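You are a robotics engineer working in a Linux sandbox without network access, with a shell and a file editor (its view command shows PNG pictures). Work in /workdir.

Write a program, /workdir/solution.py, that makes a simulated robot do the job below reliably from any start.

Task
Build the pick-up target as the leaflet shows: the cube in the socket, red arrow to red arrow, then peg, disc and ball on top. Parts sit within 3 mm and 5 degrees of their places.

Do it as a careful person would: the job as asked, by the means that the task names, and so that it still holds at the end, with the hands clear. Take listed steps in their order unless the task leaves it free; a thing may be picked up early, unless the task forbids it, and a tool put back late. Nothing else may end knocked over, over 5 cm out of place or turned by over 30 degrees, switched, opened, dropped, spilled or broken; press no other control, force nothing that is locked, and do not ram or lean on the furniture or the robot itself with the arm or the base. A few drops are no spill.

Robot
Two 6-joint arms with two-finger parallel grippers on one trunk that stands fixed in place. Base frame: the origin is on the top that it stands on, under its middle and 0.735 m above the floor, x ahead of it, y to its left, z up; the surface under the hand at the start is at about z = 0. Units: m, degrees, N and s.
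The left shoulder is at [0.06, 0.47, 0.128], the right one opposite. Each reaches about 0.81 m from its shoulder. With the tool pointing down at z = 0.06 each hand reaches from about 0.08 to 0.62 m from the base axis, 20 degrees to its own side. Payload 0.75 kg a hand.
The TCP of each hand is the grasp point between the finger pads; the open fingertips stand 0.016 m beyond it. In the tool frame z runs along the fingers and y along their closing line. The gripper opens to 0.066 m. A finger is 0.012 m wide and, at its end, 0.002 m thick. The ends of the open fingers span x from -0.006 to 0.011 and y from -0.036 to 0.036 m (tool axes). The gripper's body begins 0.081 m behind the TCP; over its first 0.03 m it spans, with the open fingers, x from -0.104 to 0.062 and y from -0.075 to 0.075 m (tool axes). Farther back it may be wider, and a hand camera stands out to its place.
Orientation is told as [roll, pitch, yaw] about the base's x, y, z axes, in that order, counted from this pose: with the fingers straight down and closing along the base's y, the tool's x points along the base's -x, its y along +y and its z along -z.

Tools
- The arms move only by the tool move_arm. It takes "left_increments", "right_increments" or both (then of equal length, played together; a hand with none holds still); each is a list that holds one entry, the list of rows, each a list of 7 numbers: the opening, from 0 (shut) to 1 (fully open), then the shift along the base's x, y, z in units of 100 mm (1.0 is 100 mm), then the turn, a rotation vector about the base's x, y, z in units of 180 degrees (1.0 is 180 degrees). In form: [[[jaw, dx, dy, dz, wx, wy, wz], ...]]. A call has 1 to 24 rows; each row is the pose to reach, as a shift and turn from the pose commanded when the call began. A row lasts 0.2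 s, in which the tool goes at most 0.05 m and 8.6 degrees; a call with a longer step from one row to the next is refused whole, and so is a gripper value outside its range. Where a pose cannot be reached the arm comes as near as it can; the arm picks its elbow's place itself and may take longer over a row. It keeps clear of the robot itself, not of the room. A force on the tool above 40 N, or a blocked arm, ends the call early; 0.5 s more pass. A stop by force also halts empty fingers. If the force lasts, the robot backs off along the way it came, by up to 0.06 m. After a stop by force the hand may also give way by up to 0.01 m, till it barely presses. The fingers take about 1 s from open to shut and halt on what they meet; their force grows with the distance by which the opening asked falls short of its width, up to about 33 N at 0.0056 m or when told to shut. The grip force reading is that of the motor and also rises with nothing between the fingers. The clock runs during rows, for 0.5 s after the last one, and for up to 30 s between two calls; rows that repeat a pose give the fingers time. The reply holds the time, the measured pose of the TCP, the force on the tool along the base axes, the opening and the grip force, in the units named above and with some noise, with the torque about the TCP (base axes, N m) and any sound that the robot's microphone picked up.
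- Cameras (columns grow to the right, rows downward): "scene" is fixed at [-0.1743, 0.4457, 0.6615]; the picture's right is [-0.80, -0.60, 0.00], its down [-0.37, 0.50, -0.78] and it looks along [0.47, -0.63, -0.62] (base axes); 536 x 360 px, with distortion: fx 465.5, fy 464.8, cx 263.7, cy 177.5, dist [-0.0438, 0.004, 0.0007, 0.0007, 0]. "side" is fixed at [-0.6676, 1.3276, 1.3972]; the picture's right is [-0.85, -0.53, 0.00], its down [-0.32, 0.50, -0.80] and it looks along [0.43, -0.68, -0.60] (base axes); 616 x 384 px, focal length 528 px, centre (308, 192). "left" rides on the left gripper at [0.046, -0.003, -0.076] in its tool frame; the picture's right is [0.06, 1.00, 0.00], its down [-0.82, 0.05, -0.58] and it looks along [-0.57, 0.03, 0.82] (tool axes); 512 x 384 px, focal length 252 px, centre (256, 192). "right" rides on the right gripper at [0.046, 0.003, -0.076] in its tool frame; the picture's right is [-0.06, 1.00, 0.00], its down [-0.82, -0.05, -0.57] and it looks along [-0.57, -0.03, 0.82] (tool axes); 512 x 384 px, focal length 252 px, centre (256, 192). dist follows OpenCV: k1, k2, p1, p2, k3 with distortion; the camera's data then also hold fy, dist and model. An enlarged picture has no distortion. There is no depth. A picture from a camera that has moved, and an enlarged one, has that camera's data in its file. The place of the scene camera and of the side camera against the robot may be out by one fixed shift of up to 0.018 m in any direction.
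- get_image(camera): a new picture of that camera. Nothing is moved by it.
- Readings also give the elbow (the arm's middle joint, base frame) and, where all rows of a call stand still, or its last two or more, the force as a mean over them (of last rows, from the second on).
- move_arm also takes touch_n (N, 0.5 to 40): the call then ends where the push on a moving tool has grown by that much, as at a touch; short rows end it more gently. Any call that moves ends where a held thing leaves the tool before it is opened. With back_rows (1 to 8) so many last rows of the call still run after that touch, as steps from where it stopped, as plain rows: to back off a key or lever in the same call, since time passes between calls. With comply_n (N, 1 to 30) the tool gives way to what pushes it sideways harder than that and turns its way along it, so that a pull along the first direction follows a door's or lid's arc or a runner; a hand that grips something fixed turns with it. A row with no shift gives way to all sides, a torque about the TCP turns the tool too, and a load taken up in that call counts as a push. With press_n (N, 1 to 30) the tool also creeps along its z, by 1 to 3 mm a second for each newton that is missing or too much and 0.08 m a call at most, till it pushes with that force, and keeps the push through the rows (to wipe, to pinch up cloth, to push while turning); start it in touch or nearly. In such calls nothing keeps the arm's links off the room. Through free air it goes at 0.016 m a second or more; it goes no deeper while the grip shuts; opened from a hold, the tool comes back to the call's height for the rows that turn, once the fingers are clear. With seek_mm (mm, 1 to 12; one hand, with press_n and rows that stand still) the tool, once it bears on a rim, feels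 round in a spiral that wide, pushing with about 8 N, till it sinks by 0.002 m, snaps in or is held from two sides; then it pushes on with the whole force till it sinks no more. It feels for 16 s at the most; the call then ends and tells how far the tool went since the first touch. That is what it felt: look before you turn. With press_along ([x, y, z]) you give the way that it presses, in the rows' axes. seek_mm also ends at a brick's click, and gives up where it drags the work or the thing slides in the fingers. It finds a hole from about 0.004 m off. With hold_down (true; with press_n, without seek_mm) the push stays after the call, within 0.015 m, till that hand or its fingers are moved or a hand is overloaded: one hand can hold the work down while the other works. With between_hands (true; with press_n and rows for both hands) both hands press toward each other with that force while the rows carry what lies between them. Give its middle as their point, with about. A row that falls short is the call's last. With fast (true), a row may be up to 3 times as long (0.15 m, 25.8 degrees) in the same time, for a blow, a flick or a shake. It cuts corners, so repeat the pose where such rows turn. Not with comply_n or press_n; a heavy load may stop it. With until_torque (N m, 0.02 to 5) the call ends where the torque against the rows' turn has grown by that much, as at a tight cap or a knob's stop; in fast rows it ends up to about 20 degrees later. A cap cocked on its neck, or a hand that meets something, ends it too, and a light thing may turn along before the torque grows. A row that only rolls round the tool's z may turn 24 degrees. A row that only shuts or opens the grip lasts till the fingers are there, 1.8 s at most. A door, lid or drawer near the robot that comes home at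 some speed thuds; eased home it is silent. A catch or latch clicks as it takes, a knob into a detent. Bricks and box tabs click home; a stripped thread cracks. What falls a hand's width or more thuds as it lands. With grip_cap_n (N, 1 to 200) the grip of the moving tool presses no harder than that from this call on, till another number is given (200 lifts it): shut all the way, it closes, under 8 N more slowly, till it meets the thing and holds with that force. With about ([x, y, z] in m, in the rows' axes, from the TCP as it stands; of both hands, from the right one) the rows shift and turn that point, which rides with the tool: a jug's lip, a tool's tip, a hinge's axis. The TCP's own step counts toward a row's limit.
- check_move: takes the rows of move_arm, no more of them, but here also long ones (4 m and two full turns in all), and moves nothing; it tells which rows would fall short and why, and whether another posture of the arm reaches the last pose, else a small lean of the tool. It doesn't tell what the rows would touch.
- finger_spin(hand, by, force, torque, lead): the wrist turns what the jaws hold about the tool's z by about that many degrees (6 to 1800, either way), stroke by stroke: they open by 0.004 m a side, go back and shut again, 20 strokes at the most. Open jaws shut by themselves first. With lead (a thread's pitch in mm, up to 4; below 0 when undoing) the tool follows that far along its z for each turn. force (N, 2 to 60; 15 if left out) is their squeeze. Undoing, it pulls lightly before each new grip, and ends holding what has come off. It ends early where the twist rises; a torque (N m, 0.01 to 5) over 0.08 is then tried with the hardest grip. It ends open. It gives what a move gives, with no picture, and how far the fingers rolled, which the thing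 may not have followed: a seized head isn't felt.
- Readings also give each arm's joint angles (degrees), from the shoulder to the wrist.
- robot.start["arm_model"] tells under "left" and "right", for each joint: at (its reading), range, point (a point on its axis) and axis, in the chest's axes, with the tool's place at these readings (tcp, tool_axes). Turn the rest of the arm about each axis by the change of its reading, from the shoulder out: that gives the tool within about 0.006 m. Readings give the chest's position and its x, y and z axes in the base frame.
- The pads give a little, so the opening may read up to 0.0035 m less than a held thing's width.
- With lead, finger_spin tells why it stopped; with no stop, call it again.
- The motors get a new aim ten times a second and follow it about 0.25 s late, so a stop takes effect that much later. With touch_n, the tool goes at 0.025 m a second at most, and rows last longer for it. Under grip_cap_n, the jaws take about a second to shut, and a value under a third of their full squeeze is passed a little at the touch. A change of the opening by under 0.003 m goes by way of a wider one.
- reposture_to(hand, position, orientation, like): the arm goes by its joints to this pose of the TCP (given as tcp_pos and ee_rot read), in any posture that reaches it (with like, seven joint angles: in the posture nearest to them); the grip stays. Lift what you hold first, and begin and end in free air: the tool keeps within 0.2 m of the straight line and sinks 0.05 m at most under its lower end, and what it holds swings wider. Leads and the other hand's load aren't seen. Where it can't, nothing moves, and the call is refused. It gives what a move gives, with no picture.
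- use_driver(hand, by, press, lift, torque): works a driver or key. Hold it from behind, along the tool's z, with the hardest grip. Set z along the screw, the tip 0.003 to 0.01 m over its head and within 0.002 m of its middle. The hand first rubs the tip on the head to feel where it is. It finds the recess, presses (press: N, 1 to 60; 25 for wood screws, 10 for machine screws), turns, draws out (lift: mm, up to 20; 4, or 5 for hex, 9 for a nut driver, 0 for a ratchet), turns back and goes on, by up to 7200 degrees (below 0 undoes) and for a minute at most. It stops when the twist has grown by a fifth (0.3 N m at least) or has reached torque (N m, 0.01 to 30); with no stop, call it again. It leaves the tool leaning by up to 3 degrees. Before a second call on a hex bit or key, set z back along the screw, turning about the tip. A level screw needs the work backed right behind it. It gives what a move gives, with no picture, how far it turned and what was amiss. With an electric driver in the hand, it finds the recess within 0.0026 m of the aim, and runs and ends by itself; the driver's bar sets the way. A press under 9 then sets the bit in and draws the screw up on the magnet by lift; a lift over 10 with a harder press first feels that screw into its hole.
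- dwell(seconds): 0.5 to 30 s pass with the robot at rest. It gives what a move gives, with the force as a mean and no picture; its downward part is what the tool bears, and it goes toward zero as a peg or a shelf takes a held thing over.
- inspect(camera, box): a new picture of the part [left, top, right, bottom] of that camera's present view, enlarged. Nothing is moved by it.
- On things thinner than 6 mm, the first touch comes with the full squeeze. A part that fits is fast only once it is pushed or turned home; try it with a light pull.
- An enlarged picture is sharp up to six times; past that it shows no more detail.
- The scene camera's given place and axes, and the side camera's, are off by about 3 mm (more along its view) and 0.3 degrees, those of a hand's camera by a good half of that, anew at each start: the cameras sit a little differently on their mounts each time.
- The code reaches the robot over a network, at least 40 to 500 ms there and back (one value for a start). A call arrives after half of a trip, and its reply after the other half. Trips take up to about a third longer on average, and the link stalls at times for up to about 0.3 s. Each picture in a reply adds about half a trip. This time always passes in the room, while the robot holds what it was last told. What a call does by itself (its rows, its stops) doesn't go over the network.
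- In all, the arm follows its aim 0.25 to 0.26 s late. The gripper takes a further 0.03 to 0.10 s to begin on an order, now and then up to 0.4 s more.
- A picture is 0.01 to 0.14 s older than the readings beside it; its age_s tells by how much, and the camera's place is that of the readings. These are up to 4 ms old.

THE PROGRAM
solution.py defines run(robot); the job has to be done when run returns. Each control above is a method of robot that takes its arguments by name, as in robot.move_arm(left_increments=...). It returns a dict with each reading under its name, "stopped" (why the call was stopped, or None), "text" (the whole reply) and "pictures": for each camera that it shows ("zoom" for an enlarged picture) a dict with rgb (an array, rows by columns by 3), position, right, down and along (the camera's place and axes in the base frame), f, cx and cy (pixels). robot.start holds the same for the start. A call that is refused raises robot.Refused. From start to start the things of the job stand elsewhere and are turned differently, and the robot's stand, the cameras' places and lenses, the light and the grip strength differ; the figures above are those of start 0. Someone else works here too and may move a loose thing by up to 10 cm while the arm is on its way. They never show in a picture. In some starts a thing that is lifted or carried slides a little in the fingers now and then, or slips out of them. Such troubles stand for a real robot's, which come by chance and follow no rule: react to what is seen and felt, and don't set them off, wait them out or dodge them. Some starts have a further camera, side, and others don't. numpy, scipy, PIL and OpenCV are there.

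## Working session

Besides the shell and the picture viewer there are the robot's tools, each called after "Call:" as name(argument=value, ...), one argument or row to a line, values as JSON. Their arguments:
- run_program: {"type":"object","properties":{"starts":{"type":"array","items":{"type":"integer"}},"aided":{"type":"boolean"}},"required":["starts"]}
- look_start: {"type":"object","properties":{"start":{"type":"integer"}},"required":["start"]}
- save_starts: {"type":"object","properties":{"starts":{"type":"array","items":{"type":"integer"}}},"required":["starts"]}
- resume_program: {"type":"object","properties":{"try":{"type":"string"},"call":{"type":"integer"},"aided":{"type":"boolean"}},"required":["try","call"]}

Start 0 reads:
time_s: 0.0
left_tcp_pos: [0.2879, 0.0074, 0.2137]
left_ee_rot: [0.9, 0.5, -0.3]
left_wrist_force: [0.5, -1.1, -0.2]
left_torque: [0.01, 0.01, 0.01]
left_gripper_width: 0.0659
left_finger_force: 0.1
left_joint angles: [63.8, 38.1, 0.0, 35.2, 0.1, 107.7, 63.4]
left_elbow: [0.1632, 0.2619, 0.3269]
right_tcp_pos: [0.3595, -0.3376, 0.269]
right_ee_rot: [-0.3, 0.7, 0.1]
right_wrist_force: [0.4, -0.2, -0.2]
right_torque: [0.0, 0.03, 0.01]
right_gripper_width: 0.0659
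right_finger_force: 0.1
right_joint angles: [23.8, -5.2, 0.0, 88.2, 0.0, 97.8, 23.7]
right_elbow: [0.09, -0.4571, 0.4321]
chest position: [0.0, 0.0, 0.1281]
chest axes: [[1.0, 0.0, 0.0], [0.0, 1.0, 0.0], [0.0, 0.0, 1.0]]
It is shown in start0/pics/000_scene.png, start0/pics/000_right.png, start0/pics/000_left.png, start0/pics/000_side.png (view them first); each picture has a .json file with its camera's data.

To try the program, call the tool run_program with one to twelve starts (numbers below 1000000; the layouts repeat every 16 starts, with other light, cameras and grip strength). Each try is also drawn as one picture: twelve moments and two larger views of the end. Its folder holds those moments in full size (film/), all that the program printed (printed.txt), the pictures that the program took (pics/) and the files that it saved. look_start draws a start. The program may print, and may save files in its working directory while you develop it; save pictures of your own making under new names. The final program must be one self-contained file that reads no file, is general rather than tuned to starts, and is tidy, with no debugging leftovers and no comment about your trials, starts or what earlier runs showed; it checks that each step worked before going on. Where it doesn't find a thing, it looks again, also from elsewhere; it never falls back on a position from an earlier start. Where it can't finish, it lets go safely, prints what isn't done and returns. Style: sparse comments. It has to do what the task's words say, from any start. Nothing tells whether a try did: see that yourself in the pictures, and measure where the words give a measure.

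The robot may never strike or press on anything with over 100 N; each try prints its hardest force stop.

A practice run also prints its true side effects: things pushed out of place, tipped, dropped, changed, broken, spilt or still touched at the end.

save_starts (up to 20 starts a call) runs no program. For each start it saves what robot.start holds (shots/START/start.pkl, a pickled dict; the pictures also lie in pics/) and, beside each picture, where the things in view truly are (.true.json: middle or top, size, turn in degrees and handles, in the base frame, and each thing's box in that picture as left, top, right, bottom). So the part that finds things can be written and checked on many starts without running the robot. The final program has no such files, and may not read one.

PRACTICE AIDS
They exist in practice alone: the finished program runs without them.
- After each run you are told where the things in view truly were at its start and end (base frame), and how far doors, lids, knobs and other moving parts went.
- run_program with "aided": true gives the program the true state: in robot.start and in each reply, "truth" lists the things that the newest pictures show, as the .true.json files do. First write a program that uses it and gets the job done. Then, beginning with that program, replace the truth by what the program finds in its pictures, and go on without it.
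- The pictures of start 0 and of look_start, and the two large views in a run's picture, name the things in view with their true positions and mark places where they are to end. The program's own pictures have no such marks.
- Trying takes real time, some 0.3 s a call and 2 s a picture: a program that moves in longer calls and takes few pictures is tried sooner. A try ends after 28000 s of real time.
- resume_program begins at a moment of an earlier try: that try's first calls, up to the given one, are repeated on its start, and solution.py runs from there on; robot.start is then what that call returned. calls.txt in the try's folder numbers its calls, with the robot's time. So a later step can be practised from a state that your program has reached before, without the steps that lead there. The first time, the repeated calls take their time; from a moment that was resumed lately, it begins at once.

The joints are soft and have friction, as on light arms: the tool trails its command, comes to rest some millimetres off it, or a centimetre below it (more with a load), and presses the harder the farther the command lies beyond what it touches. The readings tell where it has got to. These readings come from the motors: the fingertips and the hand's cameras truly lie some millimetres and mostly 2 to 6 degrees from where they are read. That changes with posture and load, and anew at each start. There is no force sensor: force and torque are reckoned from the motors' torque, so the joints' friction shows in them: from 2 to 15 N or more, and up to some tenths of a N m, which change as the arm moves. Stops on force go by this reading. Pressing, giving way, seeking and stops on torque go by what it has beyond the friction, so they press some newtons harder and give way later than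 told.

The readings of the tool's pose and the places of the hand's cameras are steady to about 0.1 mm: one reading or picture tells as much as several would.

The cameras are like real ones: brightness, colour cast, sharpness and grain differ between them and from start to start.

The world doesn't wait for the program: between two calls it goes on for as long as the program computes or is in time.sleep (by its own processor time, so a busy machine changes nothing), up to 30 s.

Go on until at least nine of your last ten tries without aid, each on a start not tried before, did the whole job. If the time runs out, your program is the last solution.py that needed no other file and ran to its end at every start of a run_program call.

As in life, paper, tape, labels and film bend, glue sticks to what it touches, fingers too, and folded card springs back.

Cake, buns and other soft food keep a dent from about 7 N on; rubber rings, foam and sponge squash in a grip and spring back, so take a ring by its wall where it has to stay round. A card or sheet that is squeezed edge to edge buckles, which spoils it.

```bash
cd /workdir; ls -laR . | head -50; for f in start0/pics/*.json; do echo $f; cat $f; echo; done; nproc; free -g; python3 -c "import cv2, scipy, numpy; print(cv2.__version__, scipy.__version__, numpy.__version__)"; pip list 2>/dev/null
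```

```text
.:
total 16
drwxr-xr-x  4 agent agent 4096 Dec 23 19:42 .
drwxr-xr-x 22 root  root  4096 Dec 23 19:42 ..
drwxr-xr-x  2 agent agent 4096 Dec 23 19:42 pics
drwxr-xr-x  3 agent agent 4096 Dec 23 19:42 start0

./pics:
total 8
drwxr-xr-x 2 agent agent 4096 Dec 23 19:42 .
drwxr-xr-x 4 agent agent 4096 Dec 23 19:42 ..

./start0:
total 12
drwxr-xr-x 3 agent agent 4096 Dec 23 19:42 .
drwxr-xr-x 4 agent agent 4096 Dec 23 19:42 ..
drwxr-xr-x 2 agent agent 4096 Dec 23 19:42 pics

./start0/pics:
total 1144
drwxr-xr-x 2 agent agent   4096 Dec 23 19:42 .
drwxr-xr-x 3 agent agent   4096 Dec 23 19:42 ..
-rw-r--r-- 1 agent agent    197 Jan  1  1970 000_left.json
-rw-r--r-- 1 agent agent 243007 Jan  1  1970 000_left.png
-rw-r--r-- 1 agent agent    200 Jan  1  1970 000_right.json
-rw-r--r-- 1 agent agent 290809 Jan  1  1970 000_right.png
-rw-r--r-- 1 agent agent    276 Jan  1  1970 000_scene.json
-rw-r--r-- 1 agent agent 272036 Jan  1  1970 000_scene.png
-rw-r--r-- 1 agent agent    198 Jan  1  1970 000_side.json
-rw-r--r-- 1 agent agent 334266 Jan  1  1970 000_side.png
start0/pics/000_left.json
{"position": [0.2434, 0.0033, 0.2899], "right": [-0.0535, 0.9984, 0.0173], "down": [0.8223, 0.0342, 0.568], "along": [0.5665, 0.0447, -0.8229], "f": 252.0, "cx": 256.0, "cy": 192.0, "age_s": 0.029}
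start0/pics/000_right.json
{"position": [0.313, -0.3358, 0.3456], "right": [0.0579, 0.9983, -0.0051], "down": [0.8246, -0.0449, 0.5639], "along": [0.5628, -0.0369, -0.8258], "f": 252.0, "cx": 256.0, "cy": 192.0, "age_s": 0.027}
start0/pics/000_scene.json
{"position": [-0.1743, 0.4457, 0.6615], "right": [-0.8035, -0.5953, 0.0], "down": [-0.3717, 0.5017, -0.7811], "along": [0.465, -0.6276, -0.6244], "f": 465.5, "cx": 263.7, "cy": 177.5, "fy": 464.8, "dist": [-0.0438, 0.004, 0.0007, 0.0007, 0], "model": "radial", "age_s": 0.024}
start0/pics/000_side.json
{"position": [-0.6676, 1.3276, 1.3972], "right": [-0.8453, -0.5343, 0.0], "down": [-0.319, 0.5046, -0.8022], "along": [0.4287, -0.6781, -0.597], "f": 527.5, "cx": 308.0, "cy": 192.0, "age_s": 0.047}
2
               total        used        free      shared  buff/cache   available
Mem:               3           0           3           0           0           3
Swap:              0           0           0
4.12.0 1.16.1 2.3.5
```

View /workdir/start0/pics/000_scene.png

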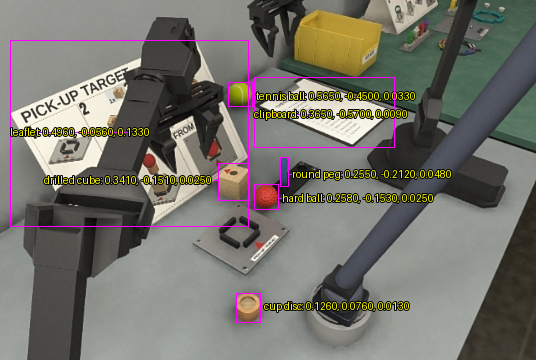

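View /workdir/start0/pics/000_right.png

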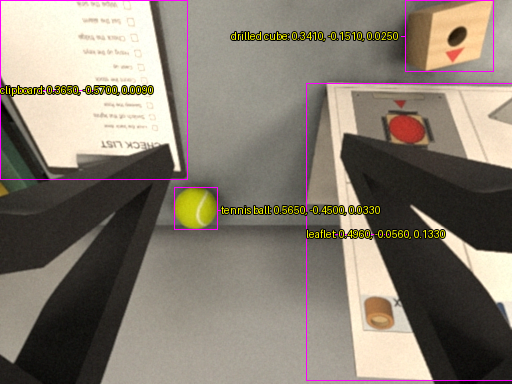

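View /workdir/start0/pics/000_left.png

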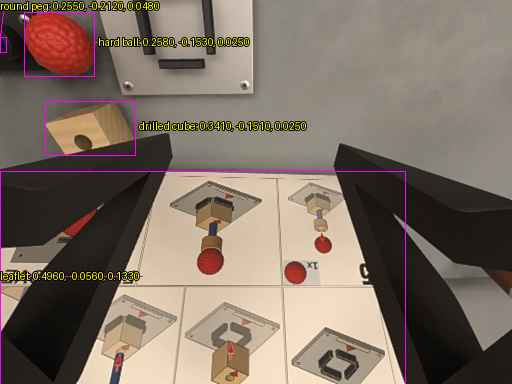

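View /workdir/start0/pics/000_side.png

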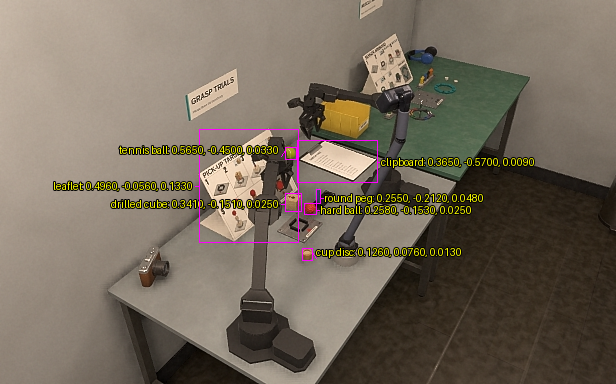

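Call:
save_starts(
  starts=[0,1,2,3,4,5,6,7,8,9,10,11,12,13,14,15],
)

```text
shots/0: start.pkl, pics/000_scene.true.json, pics/000_right.true.json, pics/000_left.true.json, pics/000_side.true.json
shots/1: start.pkl, pics/000_scene.true.json, pics/000_right.true.json, pics/000_left.true.json, pics/000_side.true.json
shots/2: start.pkl, pics/000_scene.true.json, pics/000_right.true.json, pics/000_left.true.json, pics/000_side.true.json
shots/3: start.pkl, pics/000_scene.true.json, pics/000_right.true.json, pics/000_left.true.json, pics/000_side.true.json
shots/4: start.pkl, pics/000_scene.true.json, pics/000_right.true.json, pics/000_left.true.json, pics/000_side.true.json
shots/5: start.pkl, pics/000_scene.true.json, pics/000_right.true.json, pics/000_left.true.json, pics/000_side.true.json
shots/6: start.pkl, pics/000_scene.true.json, pics/000_right.true.json, pics/000_left.true.json, pics/000_side.true.json
shots/7: start.pkl, pics/000_scene.true.json, pics/000_right.true.json, pics/000_left.true.json, pics/000_side.true.json
shots/8: start.pkl, pics/000_scene.true.json, pics/000_right.true.json, pics/000_left.true.json, pics/000_side.true.json
shots/9: start.pkl, pics/000_scene.true.json, pics/000_right.true.json, pics/000_left.true.json, pics/000_side.true.json
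shots/10: start.pkl, pics/000_scene.true.json, pics/000_right.true.json, pics/000_left.true.json, pics/000_side.true.json
shots/11: start.pkl, pics/000_scene.true.json, pics/000_right.true.json, pics/000_left.true.json, pics/000_side.true.json
shots/12: start.pkl, pics/000_scene.true.json, pics/000_right.true.json, pics/000_left.true.json, pics/000_side.true.json
shots/13: start.pkl, pics/000_scene.true.json, pics/000_right.true.json, pics/000_left.true.json, pics/000_side.true.json
shots/14: start.pkl, pics/000_scene.true.json, pics/000_right.true.json, pics/000_left.true.json, pics/000_side.true.json
shots/15: start.pkl, pics/000_scene.true.json, pics/000_right.true.json, pics/000_left.true.json, pics/000_side.true.json
```

Call:
look_start(
  start=1,
)

```text
time_s: 0.0
left_tcp_pos: [0.2896, 0.2041, 0.2858]
left_ee_rot: [0.7, 0.5, -0.1]
left_wrist_force: [-0.1, -0.3, -0.3]
left_torque: [-0.07, -0.01, 0.0]
left_gripper_width: 0.0659
left_finger_force: 0.1
left_joint angles: [49.3, 0.1, 0.0, 78.9, -0.1, 101.9, 49.1]
left_elbow: [0.099, 0.425, 0.428]
right_tcp_pos: [0.3391, -0.0946, 0.2141]
right_ee_rot: [-0.6, 0.4, 0.3]
right_wrist_force: [0.8, 0.4, 0.2]
right_torque: [0.0, 0.01, -0.01]
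right_gripper_width: 0.0659
right_finger_force: 0.1
right_joint angles: [53.4, 23.1, 0.0, 60.6, 0.0, 97.2, 53.0]
right_elbow: [0.1631, -0.3319, 0.3809]
chest position: [0.0, 0.0, 0.1282]
chest axes: [[1.0, 0.0004, 0.0], [-0.0004, 1.0, 0.0], [0.0, 0.0, 1.0]]
pictures: runs/002_start1/pics/000_scene.png, runs/002_start1/pics/000_right.png, runs/002_start1/pics/000_left.png, runs/002_start1/pics/000_side.png
```

```bash
cd /workdir; ls shots/0 shots/0/pics; for f in shots/0/pics/*.true.json; do echo $f; cat $f; echo; done; python3 -c "
import pickle
d=pickle.load(open('shots/0/start.pkl','rb'))
for k,v in d.items():
    if k=='pictures':
        for c,p in v.items(): print(c,{a:(b if a!='rgb' else b.shape) for a,b in p.items()})
    else: print(k,':',v)
"; ls -R runs
```

```text
shots/0:
pics
start.pkl

shots/0/pics:
000_left.json
000_left.png
000_left.true.json
000_right.json
000_right.png
000_right.true.json
000_scene.json
000_scene.png
000_scene.true.json
000_side.json
000_side.png
000_side.true.json
shots/0/pics/000_left.true.json
{"time_s": 0.0, "things": [{"name": "drilled cube", "centre": [0.341, -0.151, 0.025], "size": [0.05, 0.05, 0.05], "yaw": 102.0, "tilt": 0, "foot_top_z": [0.0, 0.05], "box": [45, 101, 135, 155]}, {"name": "round peg", "centre": [0.255, -0.212, 0.048], "size": [0.016, 0.016, 0.08], "yaw": 90.0, "tilt": 0, "foot_top_z": [0.008, 0.088], "box": [0, 37, 6, 52]}, {"name": "cup disc", "centre": [0.126, 0.076, 0.013], "size": [0.039, 0.039, 0.026], "yaw": 90.0, "tilt": 0, "foot_top_z": [0.0, 0.026]}, {"name": "hard ball", "centre": [0.258, -0.153, 0.025], "size": [0.05, 0.05, 0.05], "yaw": -176.0, "tilt": 142, "foot_top_z": [-0.011, 0.061], "box": [24, 12, 94, 76]}, {"name": "leaflet", "centre": [0.496, -0.056, 0.133], "size": [0.42, 0.193, 0.265], "yaw":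 -93.0, "tilt": 0, "foot_top_z": [0.0, 0.265], "box": [0, 171, 405, 384]}, {"name": "tennis ball", "centre": [0.565, -0.45, 0.033], "size": [0.066, 0.066, 0.066], "yaw": -90.0, "tilt": 0, "foot_top_z": [0.0, 0.066]}, {"name": "clipboard", "centre": [0.365, -0.57, 0.009], "size": [0.228, 0.32, 0.018], "yaw": -93.0, "tilt": 0, "foot_top_z": [0.0, 0.018]}]}
shots/0/pics/000_right.true.json
{"time_s": 0.0, "things": [{"name": "drilled cube", "centre": [0.341, -0.151, 0.025], "size": [0.05, 0.05, 0.05], "yaw": 102.0, "tilt": 0, "foot_top_z": [0.0, 0.05], "box": [405, 0, 493, 71]}, {"name": "round peg", "centre": [0.255, -0.212, 0.048], "size": [0.016, 0.016, 0.08], "yaw": 90.0, "tilt": 0, "foot_top_z": [0.008, 0.088]}, {"name": "cup disc", "centre": [0.126, 0.076, 0.013], "size": [0.039, 0.039, 0.026], "yaw": 90.0, "tilt": 0, "foot_top_z": [0.0, 0.026]}, {"name": "hard ball", "centre": [0.258, -0.153, 0.025], "size": [0.05, 0.05, 0.05], "yaw": -176.0, "tilt": 142, "foot_top_z": [-0.011, 0.061]}, {"name": "leaflet", "centre": [0.496, -0.056, 0.133], "size": [0.42, 0.193, 0.265], "yaw": -93.0, "tilt": 0, "foot_top_z": [0.0, 0.265], "box": [306, 83, 512, 380]}, {"name": "tennis ball", "centre": [0.565, -0.45, 0.033], "size": [0.066, 0.066, 0.066], "yaw": -90.0, "tilt": 0, "foot_top_z": [0.0, 0.066], "box": [174, 187, 217, 229]}, {"name": "clipboard", "centre": [0.365, -0.57, 0.009], "size": [0.228, 0.32, 0.018], "yaw": -93.0, "tilt": 0, "foot_top_z": [0.0, 0.018], "box": [0, 0, 187, 179]}]}
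shots/0/pics/000_scene.true.json
{"time_s": 0.0, "things": [{"name": "drilled cube", "centre": [0.341, -0.151, 0.025], "size": [0.05, 0.05, 0.05], "yaw": 102.0, "tilt": 0, "foot_top_z": [0.0, 0.05], "box": [218, 163, 249, 200]}, {"name": "round peg", "centre": [0.255, -0.212, 0.048], "size": [0.016, 0.016, 0.08], "yaw": 90.0, "tilt": 0, "foot_top_z": [0.008, 0.088], "box": [280, 157, 288, 186]}, {"name": "cup disc", "centre": [0.126, 0.076, 0.013], "size": [0.039, 0.039, 0.026], "yaw": 90.0, "tilt": 0, "foot_top_z": [0.0, 0.026], "box": [236, 293, 260, 322]}, {"name": "hard ball", "centre": [0.258, -0.153, 0.025], "size": [0.05, 0.05, 0.05], "yaw": -176.0, "tilt": 142, "foot_top_z": [-0.011, 0.061], "box": [254, 184, 278, 209]}, {"name": "leaflet", "centre": [0.496, -0.056, 0.133], "size": [0.42, 0.193, 0.265], "yaw": -93.0, "tilt": 0, "foot_top_z": [0.0, 0.265], "box": [10, 40, 248, 226]}, {"name": "tennis ball", "centre": [0.565, -0.45, 0.033], "size": [0.066, 0.066, 0.066], "yaw": -90.0, "tilt": 0, "foot_top_z": [0.0, 0.066], "box": [228, 82, 252, 106]}, {"name": "clipboard", "centre": [0.365, -0.57, 0.009], "size": [0.228, 0.32, 0.018], "yaw": -93.0, "tilt": 0, "foot_top_z": [0.0, 0.018], "box": [254, 77, 394, 147]}]}
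shots/0/pics/000_side.true.json
{"time_s": 0.0, "things": [{"name": "drilled cube", "centre": [0.341, -0.151, 0.025], "size": [0.05, 0.05, 0.05], "yaw": 102.0, "tilt": 0, "foot_top_z": [0.0, 0.05], "box": [285, 193, 301, 211]}, {"name": "round peg", "centre": [0.255, -0.212, 0.048], "size": [0.016, 0.016, 0.08], "yaw": 90.0, "tilt": 0, "foot_top_z": [0.008, 0.088], "box": [316, 189, 320, 203]}, {"name": "cup disc", "centre": [0.126, 0.076, 0.013], "size": [0.039, 0.039, 0.026], "yaw": 90.0, "tilt": 0, "foot_top_z": [0.0, 0.026], "box": [302, 248, 312, 260]}, {"name": "hard ball", "centre": [0.258, -0.153, 0.025], "size": [0.05, 0.05, 0.05], "yaw": -176.0, "tilt": 142, "foot_top_z": [-0.011, 0.061], "box": [304, 203, 316, 214]}, {"name": "leaflet", "centre": [0.496, -0.056, 0.133], "size": [0.42, 0.193, 0.265], "yaw": -93.0, "tilt": 0, "foot_top_z": [0.0, 0.265], "box": [199, 129, 298, 242]}, {"name": "tennis ball", "centre": [0.565, -0.45, 0.033], "size": [0.066, 0.066, 0.066], "yaw": -90.0, "tilt": 0, "foot_top_z": [0.0, 0.066], "box": [285, 147, 296, 159]}, {"name": "clipboard", "centre": [0.365, -0.57, 0.009], "size": [0.228, 0.32, 0.018], "yaw": -93.0, "tilt": 0, "foot_top_z": [0.0, 0.018], "box": [297, 140, 377, 182]}]}
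stopped : None
text : time_s: 0.0
left_tcp_pos: [0.2879, 0.0074, 0.2137]
left_ee_rot: [0.9, 0.5, -0.3]
left_wrist_force: [0.5, -1.1, -0.2]
left_torque: [0.01, 0.01, 0.01]
left_gripper_width: 0.0659
left_finger_force: 0.1
left_joint angles: [63.8, 38.1, 0.0, 35.2, 0.1, 107.7, 63.4]
left_elbow: [0.1632, 0.2619, 0.3269]
right_tcp_pos: [0.3595, -0.3376, 0.269]
right_ee_rot: [-0.3, 0.7, 0.1]
right_wrist_force: [0.4, -0.2, -0.2]
right_torque: [0.0, 0.03, 0.01]
right_gripper_width: 0.0659
right_finger_force: 0.1
right_joint angles: [23.8, -5.2, 0.0, 88.2, 0.0, 97.8, 23.7]
right_elbow: [0.09, -0.4571, 0.4321]
chest position: [0.0, 0.0, 0.1281]
chest axes: [[1.0, 0.0, 0.0], [0.0, 1.0, 0.0], [0.0, 0.0, 1.0]]
time_s : 0.0
left_tcp_pos : [0.2879, 0.0074, 0.2137]
left_ee_rot : [0.9, 0.5, -0.3]
left_wrist_force : [0.5, -1.1, -0.2]
left_torque : [0.01, 0.01, 0.01]
left_gripper_width : 0.0659
left_finger_force : 0.1
left_joint angles : [63.8, 38.1, 0.0, 35.2, 0.1, 107.7, 63.4]
left_elbow : [0.1632, 0.2619, 0.3269]
right_tcp_pos : [0.3595, -0.3376, 0.269]
right_ee_rot : [-0.3, 0.7, 0.1]
right_wrist_force : [0.4, -0.2, -0.2]
right_torque : [0.0, 0.03, 0.01]
right_gripper_width : 0.0659
right_finger_force : 0.1
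right_joint angles : [23.8, -5.2, 0.0, 88.2, 0.0, 97.8, 23.7]
right_elbow : [0.09, -0.4571, 0.4321]
chest position : [0.0, 0.0, 0.1281]
chest axes : [[1.0, 0.0, 0.0], [0.0, 1.0, 0.0], [0.0, 0.0, 1.0]]
scene {'position': array([-0.1743,  0.4457,  0.6615]), 'right': array([-0.8035, -0.5953,  0.    ]), 'down': array([-0.3717,  0.5017, -0.7811]), 'along': array([ 0.465 , -0.6276, -0.6244]), 'f': 465.5, 'cx': 263.7, 'cy': 177.5, 'fy': 464.8, 'dist': array([-0.0438,  0.004 ,  0.0007,  0.0007,  0.    ]), 'model': 'radial', 'age_s': 0.024, 'rgb': (360, 536, 3)}
right {'position': array([ 0.313 , -0.3358,  0.3456]), 'right': array([ 0.0579,  0.9983, -0.0051]), 'down': array([ 0.8246, -0.0449,  0.5639]), 'along': array([ 0.5628, -0.0369, -0.8258]), 'f': 252.0, 'cx': 256.0, 'cy': 192.0, 'age_s': 0.027, 'rgb': (384, 512, 3)}
left {'position': array([0.2434, 0.0033, 0.2899]), 'right': array([-0.0535,  0.9984,  0.0173]), 'down': array([0.8223, 0.0342, 0.568 ]), 'along': array([ 0.5665,  0.0447, -0.8229]), 'f': 252.0, 'cx': 256.0, 'cy': 192.0, 'age_s': 0.029, 'rgb': (384, 512, 3)}
side {'position': array([-0.6676,  1.3276,  1.3972]), 'right': array([-0.8453, -0.5343,  0.    ]), 'down': array([-0.319 ,  0.5046, -0.8022]), 'along': array([ 0.4287, -0.6781, -0.597 ]), 'f': 527.5, 'cx': 308.0, 'cy': 192.0, 'age_s': 0.047, 'rgb': (384, 616, 3)}
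arm_model : {'left': {'at': [63.77, 38.15, 0.0, 35.17, 0.05, 107.73, 63.4], 'range': [[-175.0, 175.0], [-104.0, 70.0], [0.0, 0.0], [2.0, 178.0], [-175.0, 175.0], [-105.0, 126.0], [-175.0, 175.0]], 'point': [[0.06, 0.47, -0.048], [0.06, 0.47, 0.0], [0.06, 0.47, 0.0], [0.1626, 0.2618, 0.1992], [0.2473, 0.0899, 0.2566], [0.2896, 0.004, 0.2853], [0.2887, 0.0057, 0.1806]], 'axis': [[0.0, 0.0, -1.0], [0.897, 0.442, 0.0], [0.0, 0.0, 0.0], [0.897, 0.442, 0.0], [-0.4234, 0.8592, -0.2871], [0.8971, 0.4418, -0.0009], [0.0089, -0.016, 0.9998]], 'slides': [False, False, False, False, False, False, False], 'tcp': [0.2879, 0.0072, 0.0856], 'tool_axes': [[-1.0, 0.0059, 0.0082], [0.006, 0.9999, 0.016], [-0.0081, 0.016, -0.9998]]}, 'right': {'at': [23.84, -5.16, 0.0, 88.19, 0.04, 97.78, 23.69], 'range': [[-175.0, 175.0], [-104.0, 70.0], [0.0, 0.0], [2.0, 178.0], [-175.0, 175.0], [-105.0, 126.0], [-175.0, 175.0]], 'point': [[0.06, -0.47, -0.048], [0.06, -0.47, 0.0], [0.06, -0.47, 0.0], [0.0896, -0.4569, 0.3042], [0.2711, -0.3767, 0.3284], [0.3619, -0.3366, 0.3406], [0.3606, -0.3371, 0.2358]], 'axis': [[0.0, 0.0, 1.0], [-0.4042, 0.9147, 0.0], [0.0, 0.0, 0.0], [-0.4042, 0.9147, 0.0], [0.9079, 0.4012, 0.1213], [-0.4043, 0.9146, 0.0006], [-0.0131, -0.0051, -0.9999]], 'slides': [False, False, False, False, False, False, False], 'tcp': [0.3594, -0.3376, 0.1409], 'tool_axes': [[-0.9999, -0.0019, 0.0123], [-0.002, 1.0, -0.0051], [-0.0123, -0.0051, -0.9999]]}}
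runs:
002_start1

runs/002_start1:
pics

runs/002_start1/pics:
000_left.json
000_left.png
000_right.json
000_right.png
000_scene.json
000_scene.png
000_side.json
000_side.png
```

```bash
cd /workdir; mkdir -p v; cat > mont.py <<'E'
import pickle,numpy as np,cv2,sys
def load(s): return pickle.load(open(f'shots/{s}/start.pkl','rb'))
if __name__=='__main__':
    for k in range(4):
        ims=[]
        for s in range(4*k,4*k+4):
            d=load(s)
            im=d['pictures']['scene']['rgb'][...,::-1]
            im=cv2.resize(im,(900,604),interpolation=cv2.INTER_CUBIC)
            cv2.putText(im,str(s),(5,25),0,1,(0,255,255),2)
            ims.append(im)
        cv2.imwrite(f'v/m{k}.png',np.vstack([np.hstack(ims[:2]),np.hstack(ims[2:])]))
E
python3 mont.py; python3 -c "
import json,pickle
for s in range(16):
    d=pickle.load(open(f'shots/{s}/start.pkl','rb'))
    t=json.load(open(f'shots/{s}/pics/000_scene.true.json'))['things']
    print(s,list(d['pictures']),d['left_tcp_pos'],d['right_tcp_pos'],d['pictures']['scene']['position'],d['pictures']['scene']['rgb'].shape,d['pictures']['left']['rgb'].shape,d['pictures']['left']['f'],d['chest position'])
    print('   ',' | '.join(f\"{x['name'].split()[-1]} {x['centre']} {x['yaw']:.0f}\"+(f\" {x['size']}\" if s<0 else '') for x in t))
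"
```

```text
0 ['scene', 'right', 'left', 'side'] [0.2879, 0.0074, 0.2137] [0.3595, -0.3376, 0.269] [-0.1743  0.4457  0.6615] (360, 536, 3) (384, 512, 3) 252.0 [0.0, 0.0, 0.1281]
    cube [0.341, -0.151, 0.025] 102 | peg [0.255, -0.212, 0.048] 90 | disc [0.126, 0.076, 0.013] 90 | ball [0.258, -0.153, 0.025] -176 | leaflet [0.496, -0.056, 0.133] -93 | ball [0.565, -0.45, 0.033] -90 | clipboard [0.365, -0.57, 0.009] -93
1 ['scene', 'right', 'left', 'side'] [0.2896, 0.2041, 0.2858] [0.3391, -0.0946, 0.2141] [-0.1746 -0.5592  0.5977] (360, 536, 3) (384, 512, 3) 252.0 [0.0, 0.0, 0.1282]
    cube [0.16, 0.293, 0.025] -87 | peg [0.205, -0.162, 0.048] 90 | disc [0.165, 0.143, 0.013] 131 | ball [0.226, -0.066, 0.033] 145 | leaflet [0.437, -0.08, 0.133] -94 | ball [0.515, -0.4, 0.033] -90 | camera [0.485, 0.5, 0.044] -65
2 ['scene', 'right', 'left', 'side'] [0.3354, 0.108, 0.2491] [0.3272, -0.1299, 0.2146] [-0.0666  0.638   0.7697] (360, 536, 3) (384, 512, 3) 252.0 [0.0, 0.0001, 0.128]
    cube [0.314, 0.329, 0.025] 127 | peg [0.255, -0.212, 0.048] 90 | disc [0.135, 0.183, 0.013] -22 | ball [0.333, -0.235, 0.025] -139 | leaflet [0.466, 0.058, 0.133] -89 | ball [0.565, -0.45, 0.033] -90
3 ['scene', 'right', 'left', 'side'] [0.3366, 0.1038, 0.2142] [0.3724, -0.186, 0.215] [-0.5019  0.728   0.8294] (360, 536, 3) (384, 512, 3) 252.0 [-0.0001, 0.0001, 0.1281]
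    cube [0.18, -0.083, 0.025] -178 | peg [0.355, -0.212, 0.048] 90 | disc [0.516, 0.295, 0.013] 172 | ball [0.326, 0.005, 0.033] -158 | leaflet [0.574, -0.143, 0.133] -79 | ball [0.665, -0.45, 0.033] -90
4 ['scene', 'right', 'left', 'side'] [0.3504, 0.0397, 0.2133] [0.2779, -0.219, 0.3307] [-0.2136 -0.4477  0.7476] (360, 536, 3) (384, 512, 3) 252.0 [-0.0001, 0.0, 0.128]
    cube [0.135, -0.026, 0.025] -139 | peg [0.255, -0.212, 0.048] 90 | disc [0.273, -0.139, 0.013] -78 | ball [0.327, -0.009, 0.025] -14 | leaflet [0.5, -0.064, 0.133] -94
5 ['scene', 'right', 'left', 'side'] [0.3499, 0.0452, 0.2131] [0.3145, -0.3267, 0.2963] [-0.2627  0.2974  0.8217] (360, 536, 3) (384, 512, 3) 252.0 [0.0, -0.0001, 0.128]
    cube [0.284, 0.254, 0.025] 102 | peg [0.255, -0.212, 0.048] 90 | disc [0.129, -0.065, 0.013] 157 | ball [0.187, -0.337, 0.025] -62 | leaflet [0.429, -0.13, 0.133] -80 | ball [0.565, -0.45, 0.033] -90 | clipboard [0.365, -0.57, 0.009] -93
6 ['scene', 'right', 'left', 'side'] [0.2886, 0.0064, 0.2134] [0.3369, -0.3287, 0.2793] [-0.2665 -0.4348  0.7725] (360, 536, 3) (384, 512, 3) 252.0 [-0.0001, -0.0001, 0.1279]
    cube [0.274, 0.252, 0.025] 66 | peg [0.205, -0.262, 0.048] 90 | disc [0.272, -0.206, 0.013] -20 | ball [0.173, -0.188, 0.025] 11 | leaflet [0.441, -0.18, 0.133] -92 | ball [0.515, -0.5, 0.033] -90 | clipboard [0.315, -0.62, 0.009] -93
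7 ['scene', 'right', 'left', 'side'] [0.3005, 0.2916, 0.3169] [0.3518, -0.0342, 0.2132] [-0.3671 -0.7459  0.755 ] (360, 536, 3) (384, 512, 3) 252.0 [0.0, 0.0001, 0.1279]
    cube [0.078, 0.188, 0.025] 66 | peg [0.205, -0.112, 0.048] 90 | disc [0.202, 0.285, 0.013] -112 | ball [0.119, -0.091, 0.025] 137 | leaflet [0.417, 0.147, 0.133] -85 | ball [0.515, -0.35, 0.033] -90 | camera [0.485, 0.55, 0.044] -65
8 ['scene', 'right', 'left', 'side'] [0.3765, 0.1797, 0.2151] [0.3713, -0.1892, 0.2146] [-0.2287  0.4569  0.6798] (360, 536, 3) (384, 512, 3) 252.0 [0.0001, 0.0002, 0.1281]
    cube [0.162, 0.189, 0.025] 94 | peg [0.255, -0.212, 0.048] 90 | disc [0.247, 0.195, 0.013] -7 | ball [0.318, -0.159, 0.025] 150 | leaflet [0.48, -0.077, 0.133] -93 | ball [0.565, -0.45, 0.033] -90 | camera [0.535, 0.45, 0.044] -65 | clipboard [0.365, -0.57, 0.009] -93
9 ['scene', 'right', 'left', 'side'] [0.3262, 0.1336, 0.2149] [0.3191, -0.1488, 0.2358] [-0.1601  0.5463  0.5844] (360, 536, 3) (384, 512, 3) 252.0 [-0.0001, -0.0002, 0.128]
    cube [0.181, 0.118, 0.025] -147 | peg [0.305, -0.162, 0.048] 90 | disc [0.326, 0.129, 0.013] 110 | ball [0.314, -0.103, 0.025] -17 | leaflet [0.55, 0.007, 0.133] -89 | ball [0.615, -0.4, 0.033] -90
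10 ['scene', 'right', 'left', 'side'] [0.3439, 0.0773, 0.214] [0.3261, -0.2616, 0.2475] [-0.4172  0.5471  0.9149] (360, 536, 3) (384, 512, 3) 252.0 [-0.0, 0.0, 0.128]
    cube [0.278, 0.144, 0.025] 174 | peg [0.205, -0.212, 0.048] 90 | disc [0.183, 0.132, 0.013] -136 | ball [0.292, -0.248, 0.025] -149 | leaflet [0.461, -0.025, 0.133] -89 | ball [0.515, -0.45, 0.033] -90 | clipboard [0.315, -0.57, 0.009] -93 | camera [0.485, 0.45, 0.044] -65
11 ['scene', 'right', 'left', 'side'] [0.2881, -0.001, 0.2135] [0.2898, -0.3013, 0.3432] [-0.1821  0.3662  0.5691] (360, 536, 3) (384, 512, 3) 252.0 [0.0001, 0.0001, 0.128]
    cube [0.337, -0.117, 0.025] -163 | peg [0.255, -0.262, 0.048] 90 | disc [0.244, -0.006, 0.013] 55 | ball [0.235, -0.418, 0.025] 88 | leaflet [0.486, -0.112, 0.133] -92
12 ['scene', 'right', 'left', 'side'] [0.3451, 0.0688, 0.2382] [0.3824, -0.2467, 0.2157] [-0.145  -0.3202  0.7956] (360, 536, 3) (384, 512, 3) 252.0 [-0.0, -0.0, 0.128]
    cube [0.29, 0.007, 0.025] -170 | peg [0.305, -0.262, 0.048] 90 | disc [0.256, 0.253, 0.013] -92 | ball [0.236, -0.083, 0.033] 41 | leaflet [0.464, -0.092, 0.133] -96 | ball [0.615, -0.5, 0.033] -90 | clipboard [0.415, -0.62, 0.009] -93
13 ['scene', 'right', 'left', 'side'] [0.3275, 0.4761, 0.2466] [0.3957, -0.4693, 0.2039] [-0.3462 -0.5497  0.7521] (360, 536, 3) (384, 512, 3) 252.0 [-0.0002, 0.0001, 0.128]
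    cube [0.251, 0.241, 0.025] -94 | peg [0.255, -0.062, 0.048] 90 | disc [0.221, 0.308, 0.013] -93 | ball [0.235, 0.16, 0.033] -4 | clipboard [0.365, -0.42, 0.009] -93 | ball [0.565, -0.3, 0.033] -90 | camera [0.535, 0.6, 0.044] -65 | leaflet [0.433, 0.127, 0.133] -94
14 ['scene', 'right', 'left', 'side'] [0.3314, 0.1198, 0.2148] [0.3645, -0.2018, 0.2148] [-0.205   0.4443  0.663 ] (360, 536, 3) (384, 512, 3) 252.0 [0.0001, 0.0, 0.128]
    cube [0.345, -0.045, 0.025] -25 | peg [0.255, -0.112, 0.048] 90 | disc [0.306, 0.2, 0.013] 46 | ball [0.387, -0.192, 0.025] -60 | leaflet [0.502, 0.065, 0.133] -90 | ball [0.565, -0.35, 0.033] -90 | clipboard [0.365, -0.47, 0.009] -93
15 ['scene', 'right', 'left', 'side'] [0.362, 0.2068, 0.2146] [0.286, -0.0383, 0.2443] [-0.2472  0.351   0.8528] (360, 536, 3) (384, 512, 3) 252.0 [0.0, 0.0, 0.1279]
    cube [0.264, 0.214, 0.025] -39 | peg [0.305, -0.062, 0.048] 90 | disc [0.074, 0.199, 0.013] 53 | ball [0.344, -0.189, 0.025] 55 | leaflet [0.471, 0.123, 0.133] -86
```

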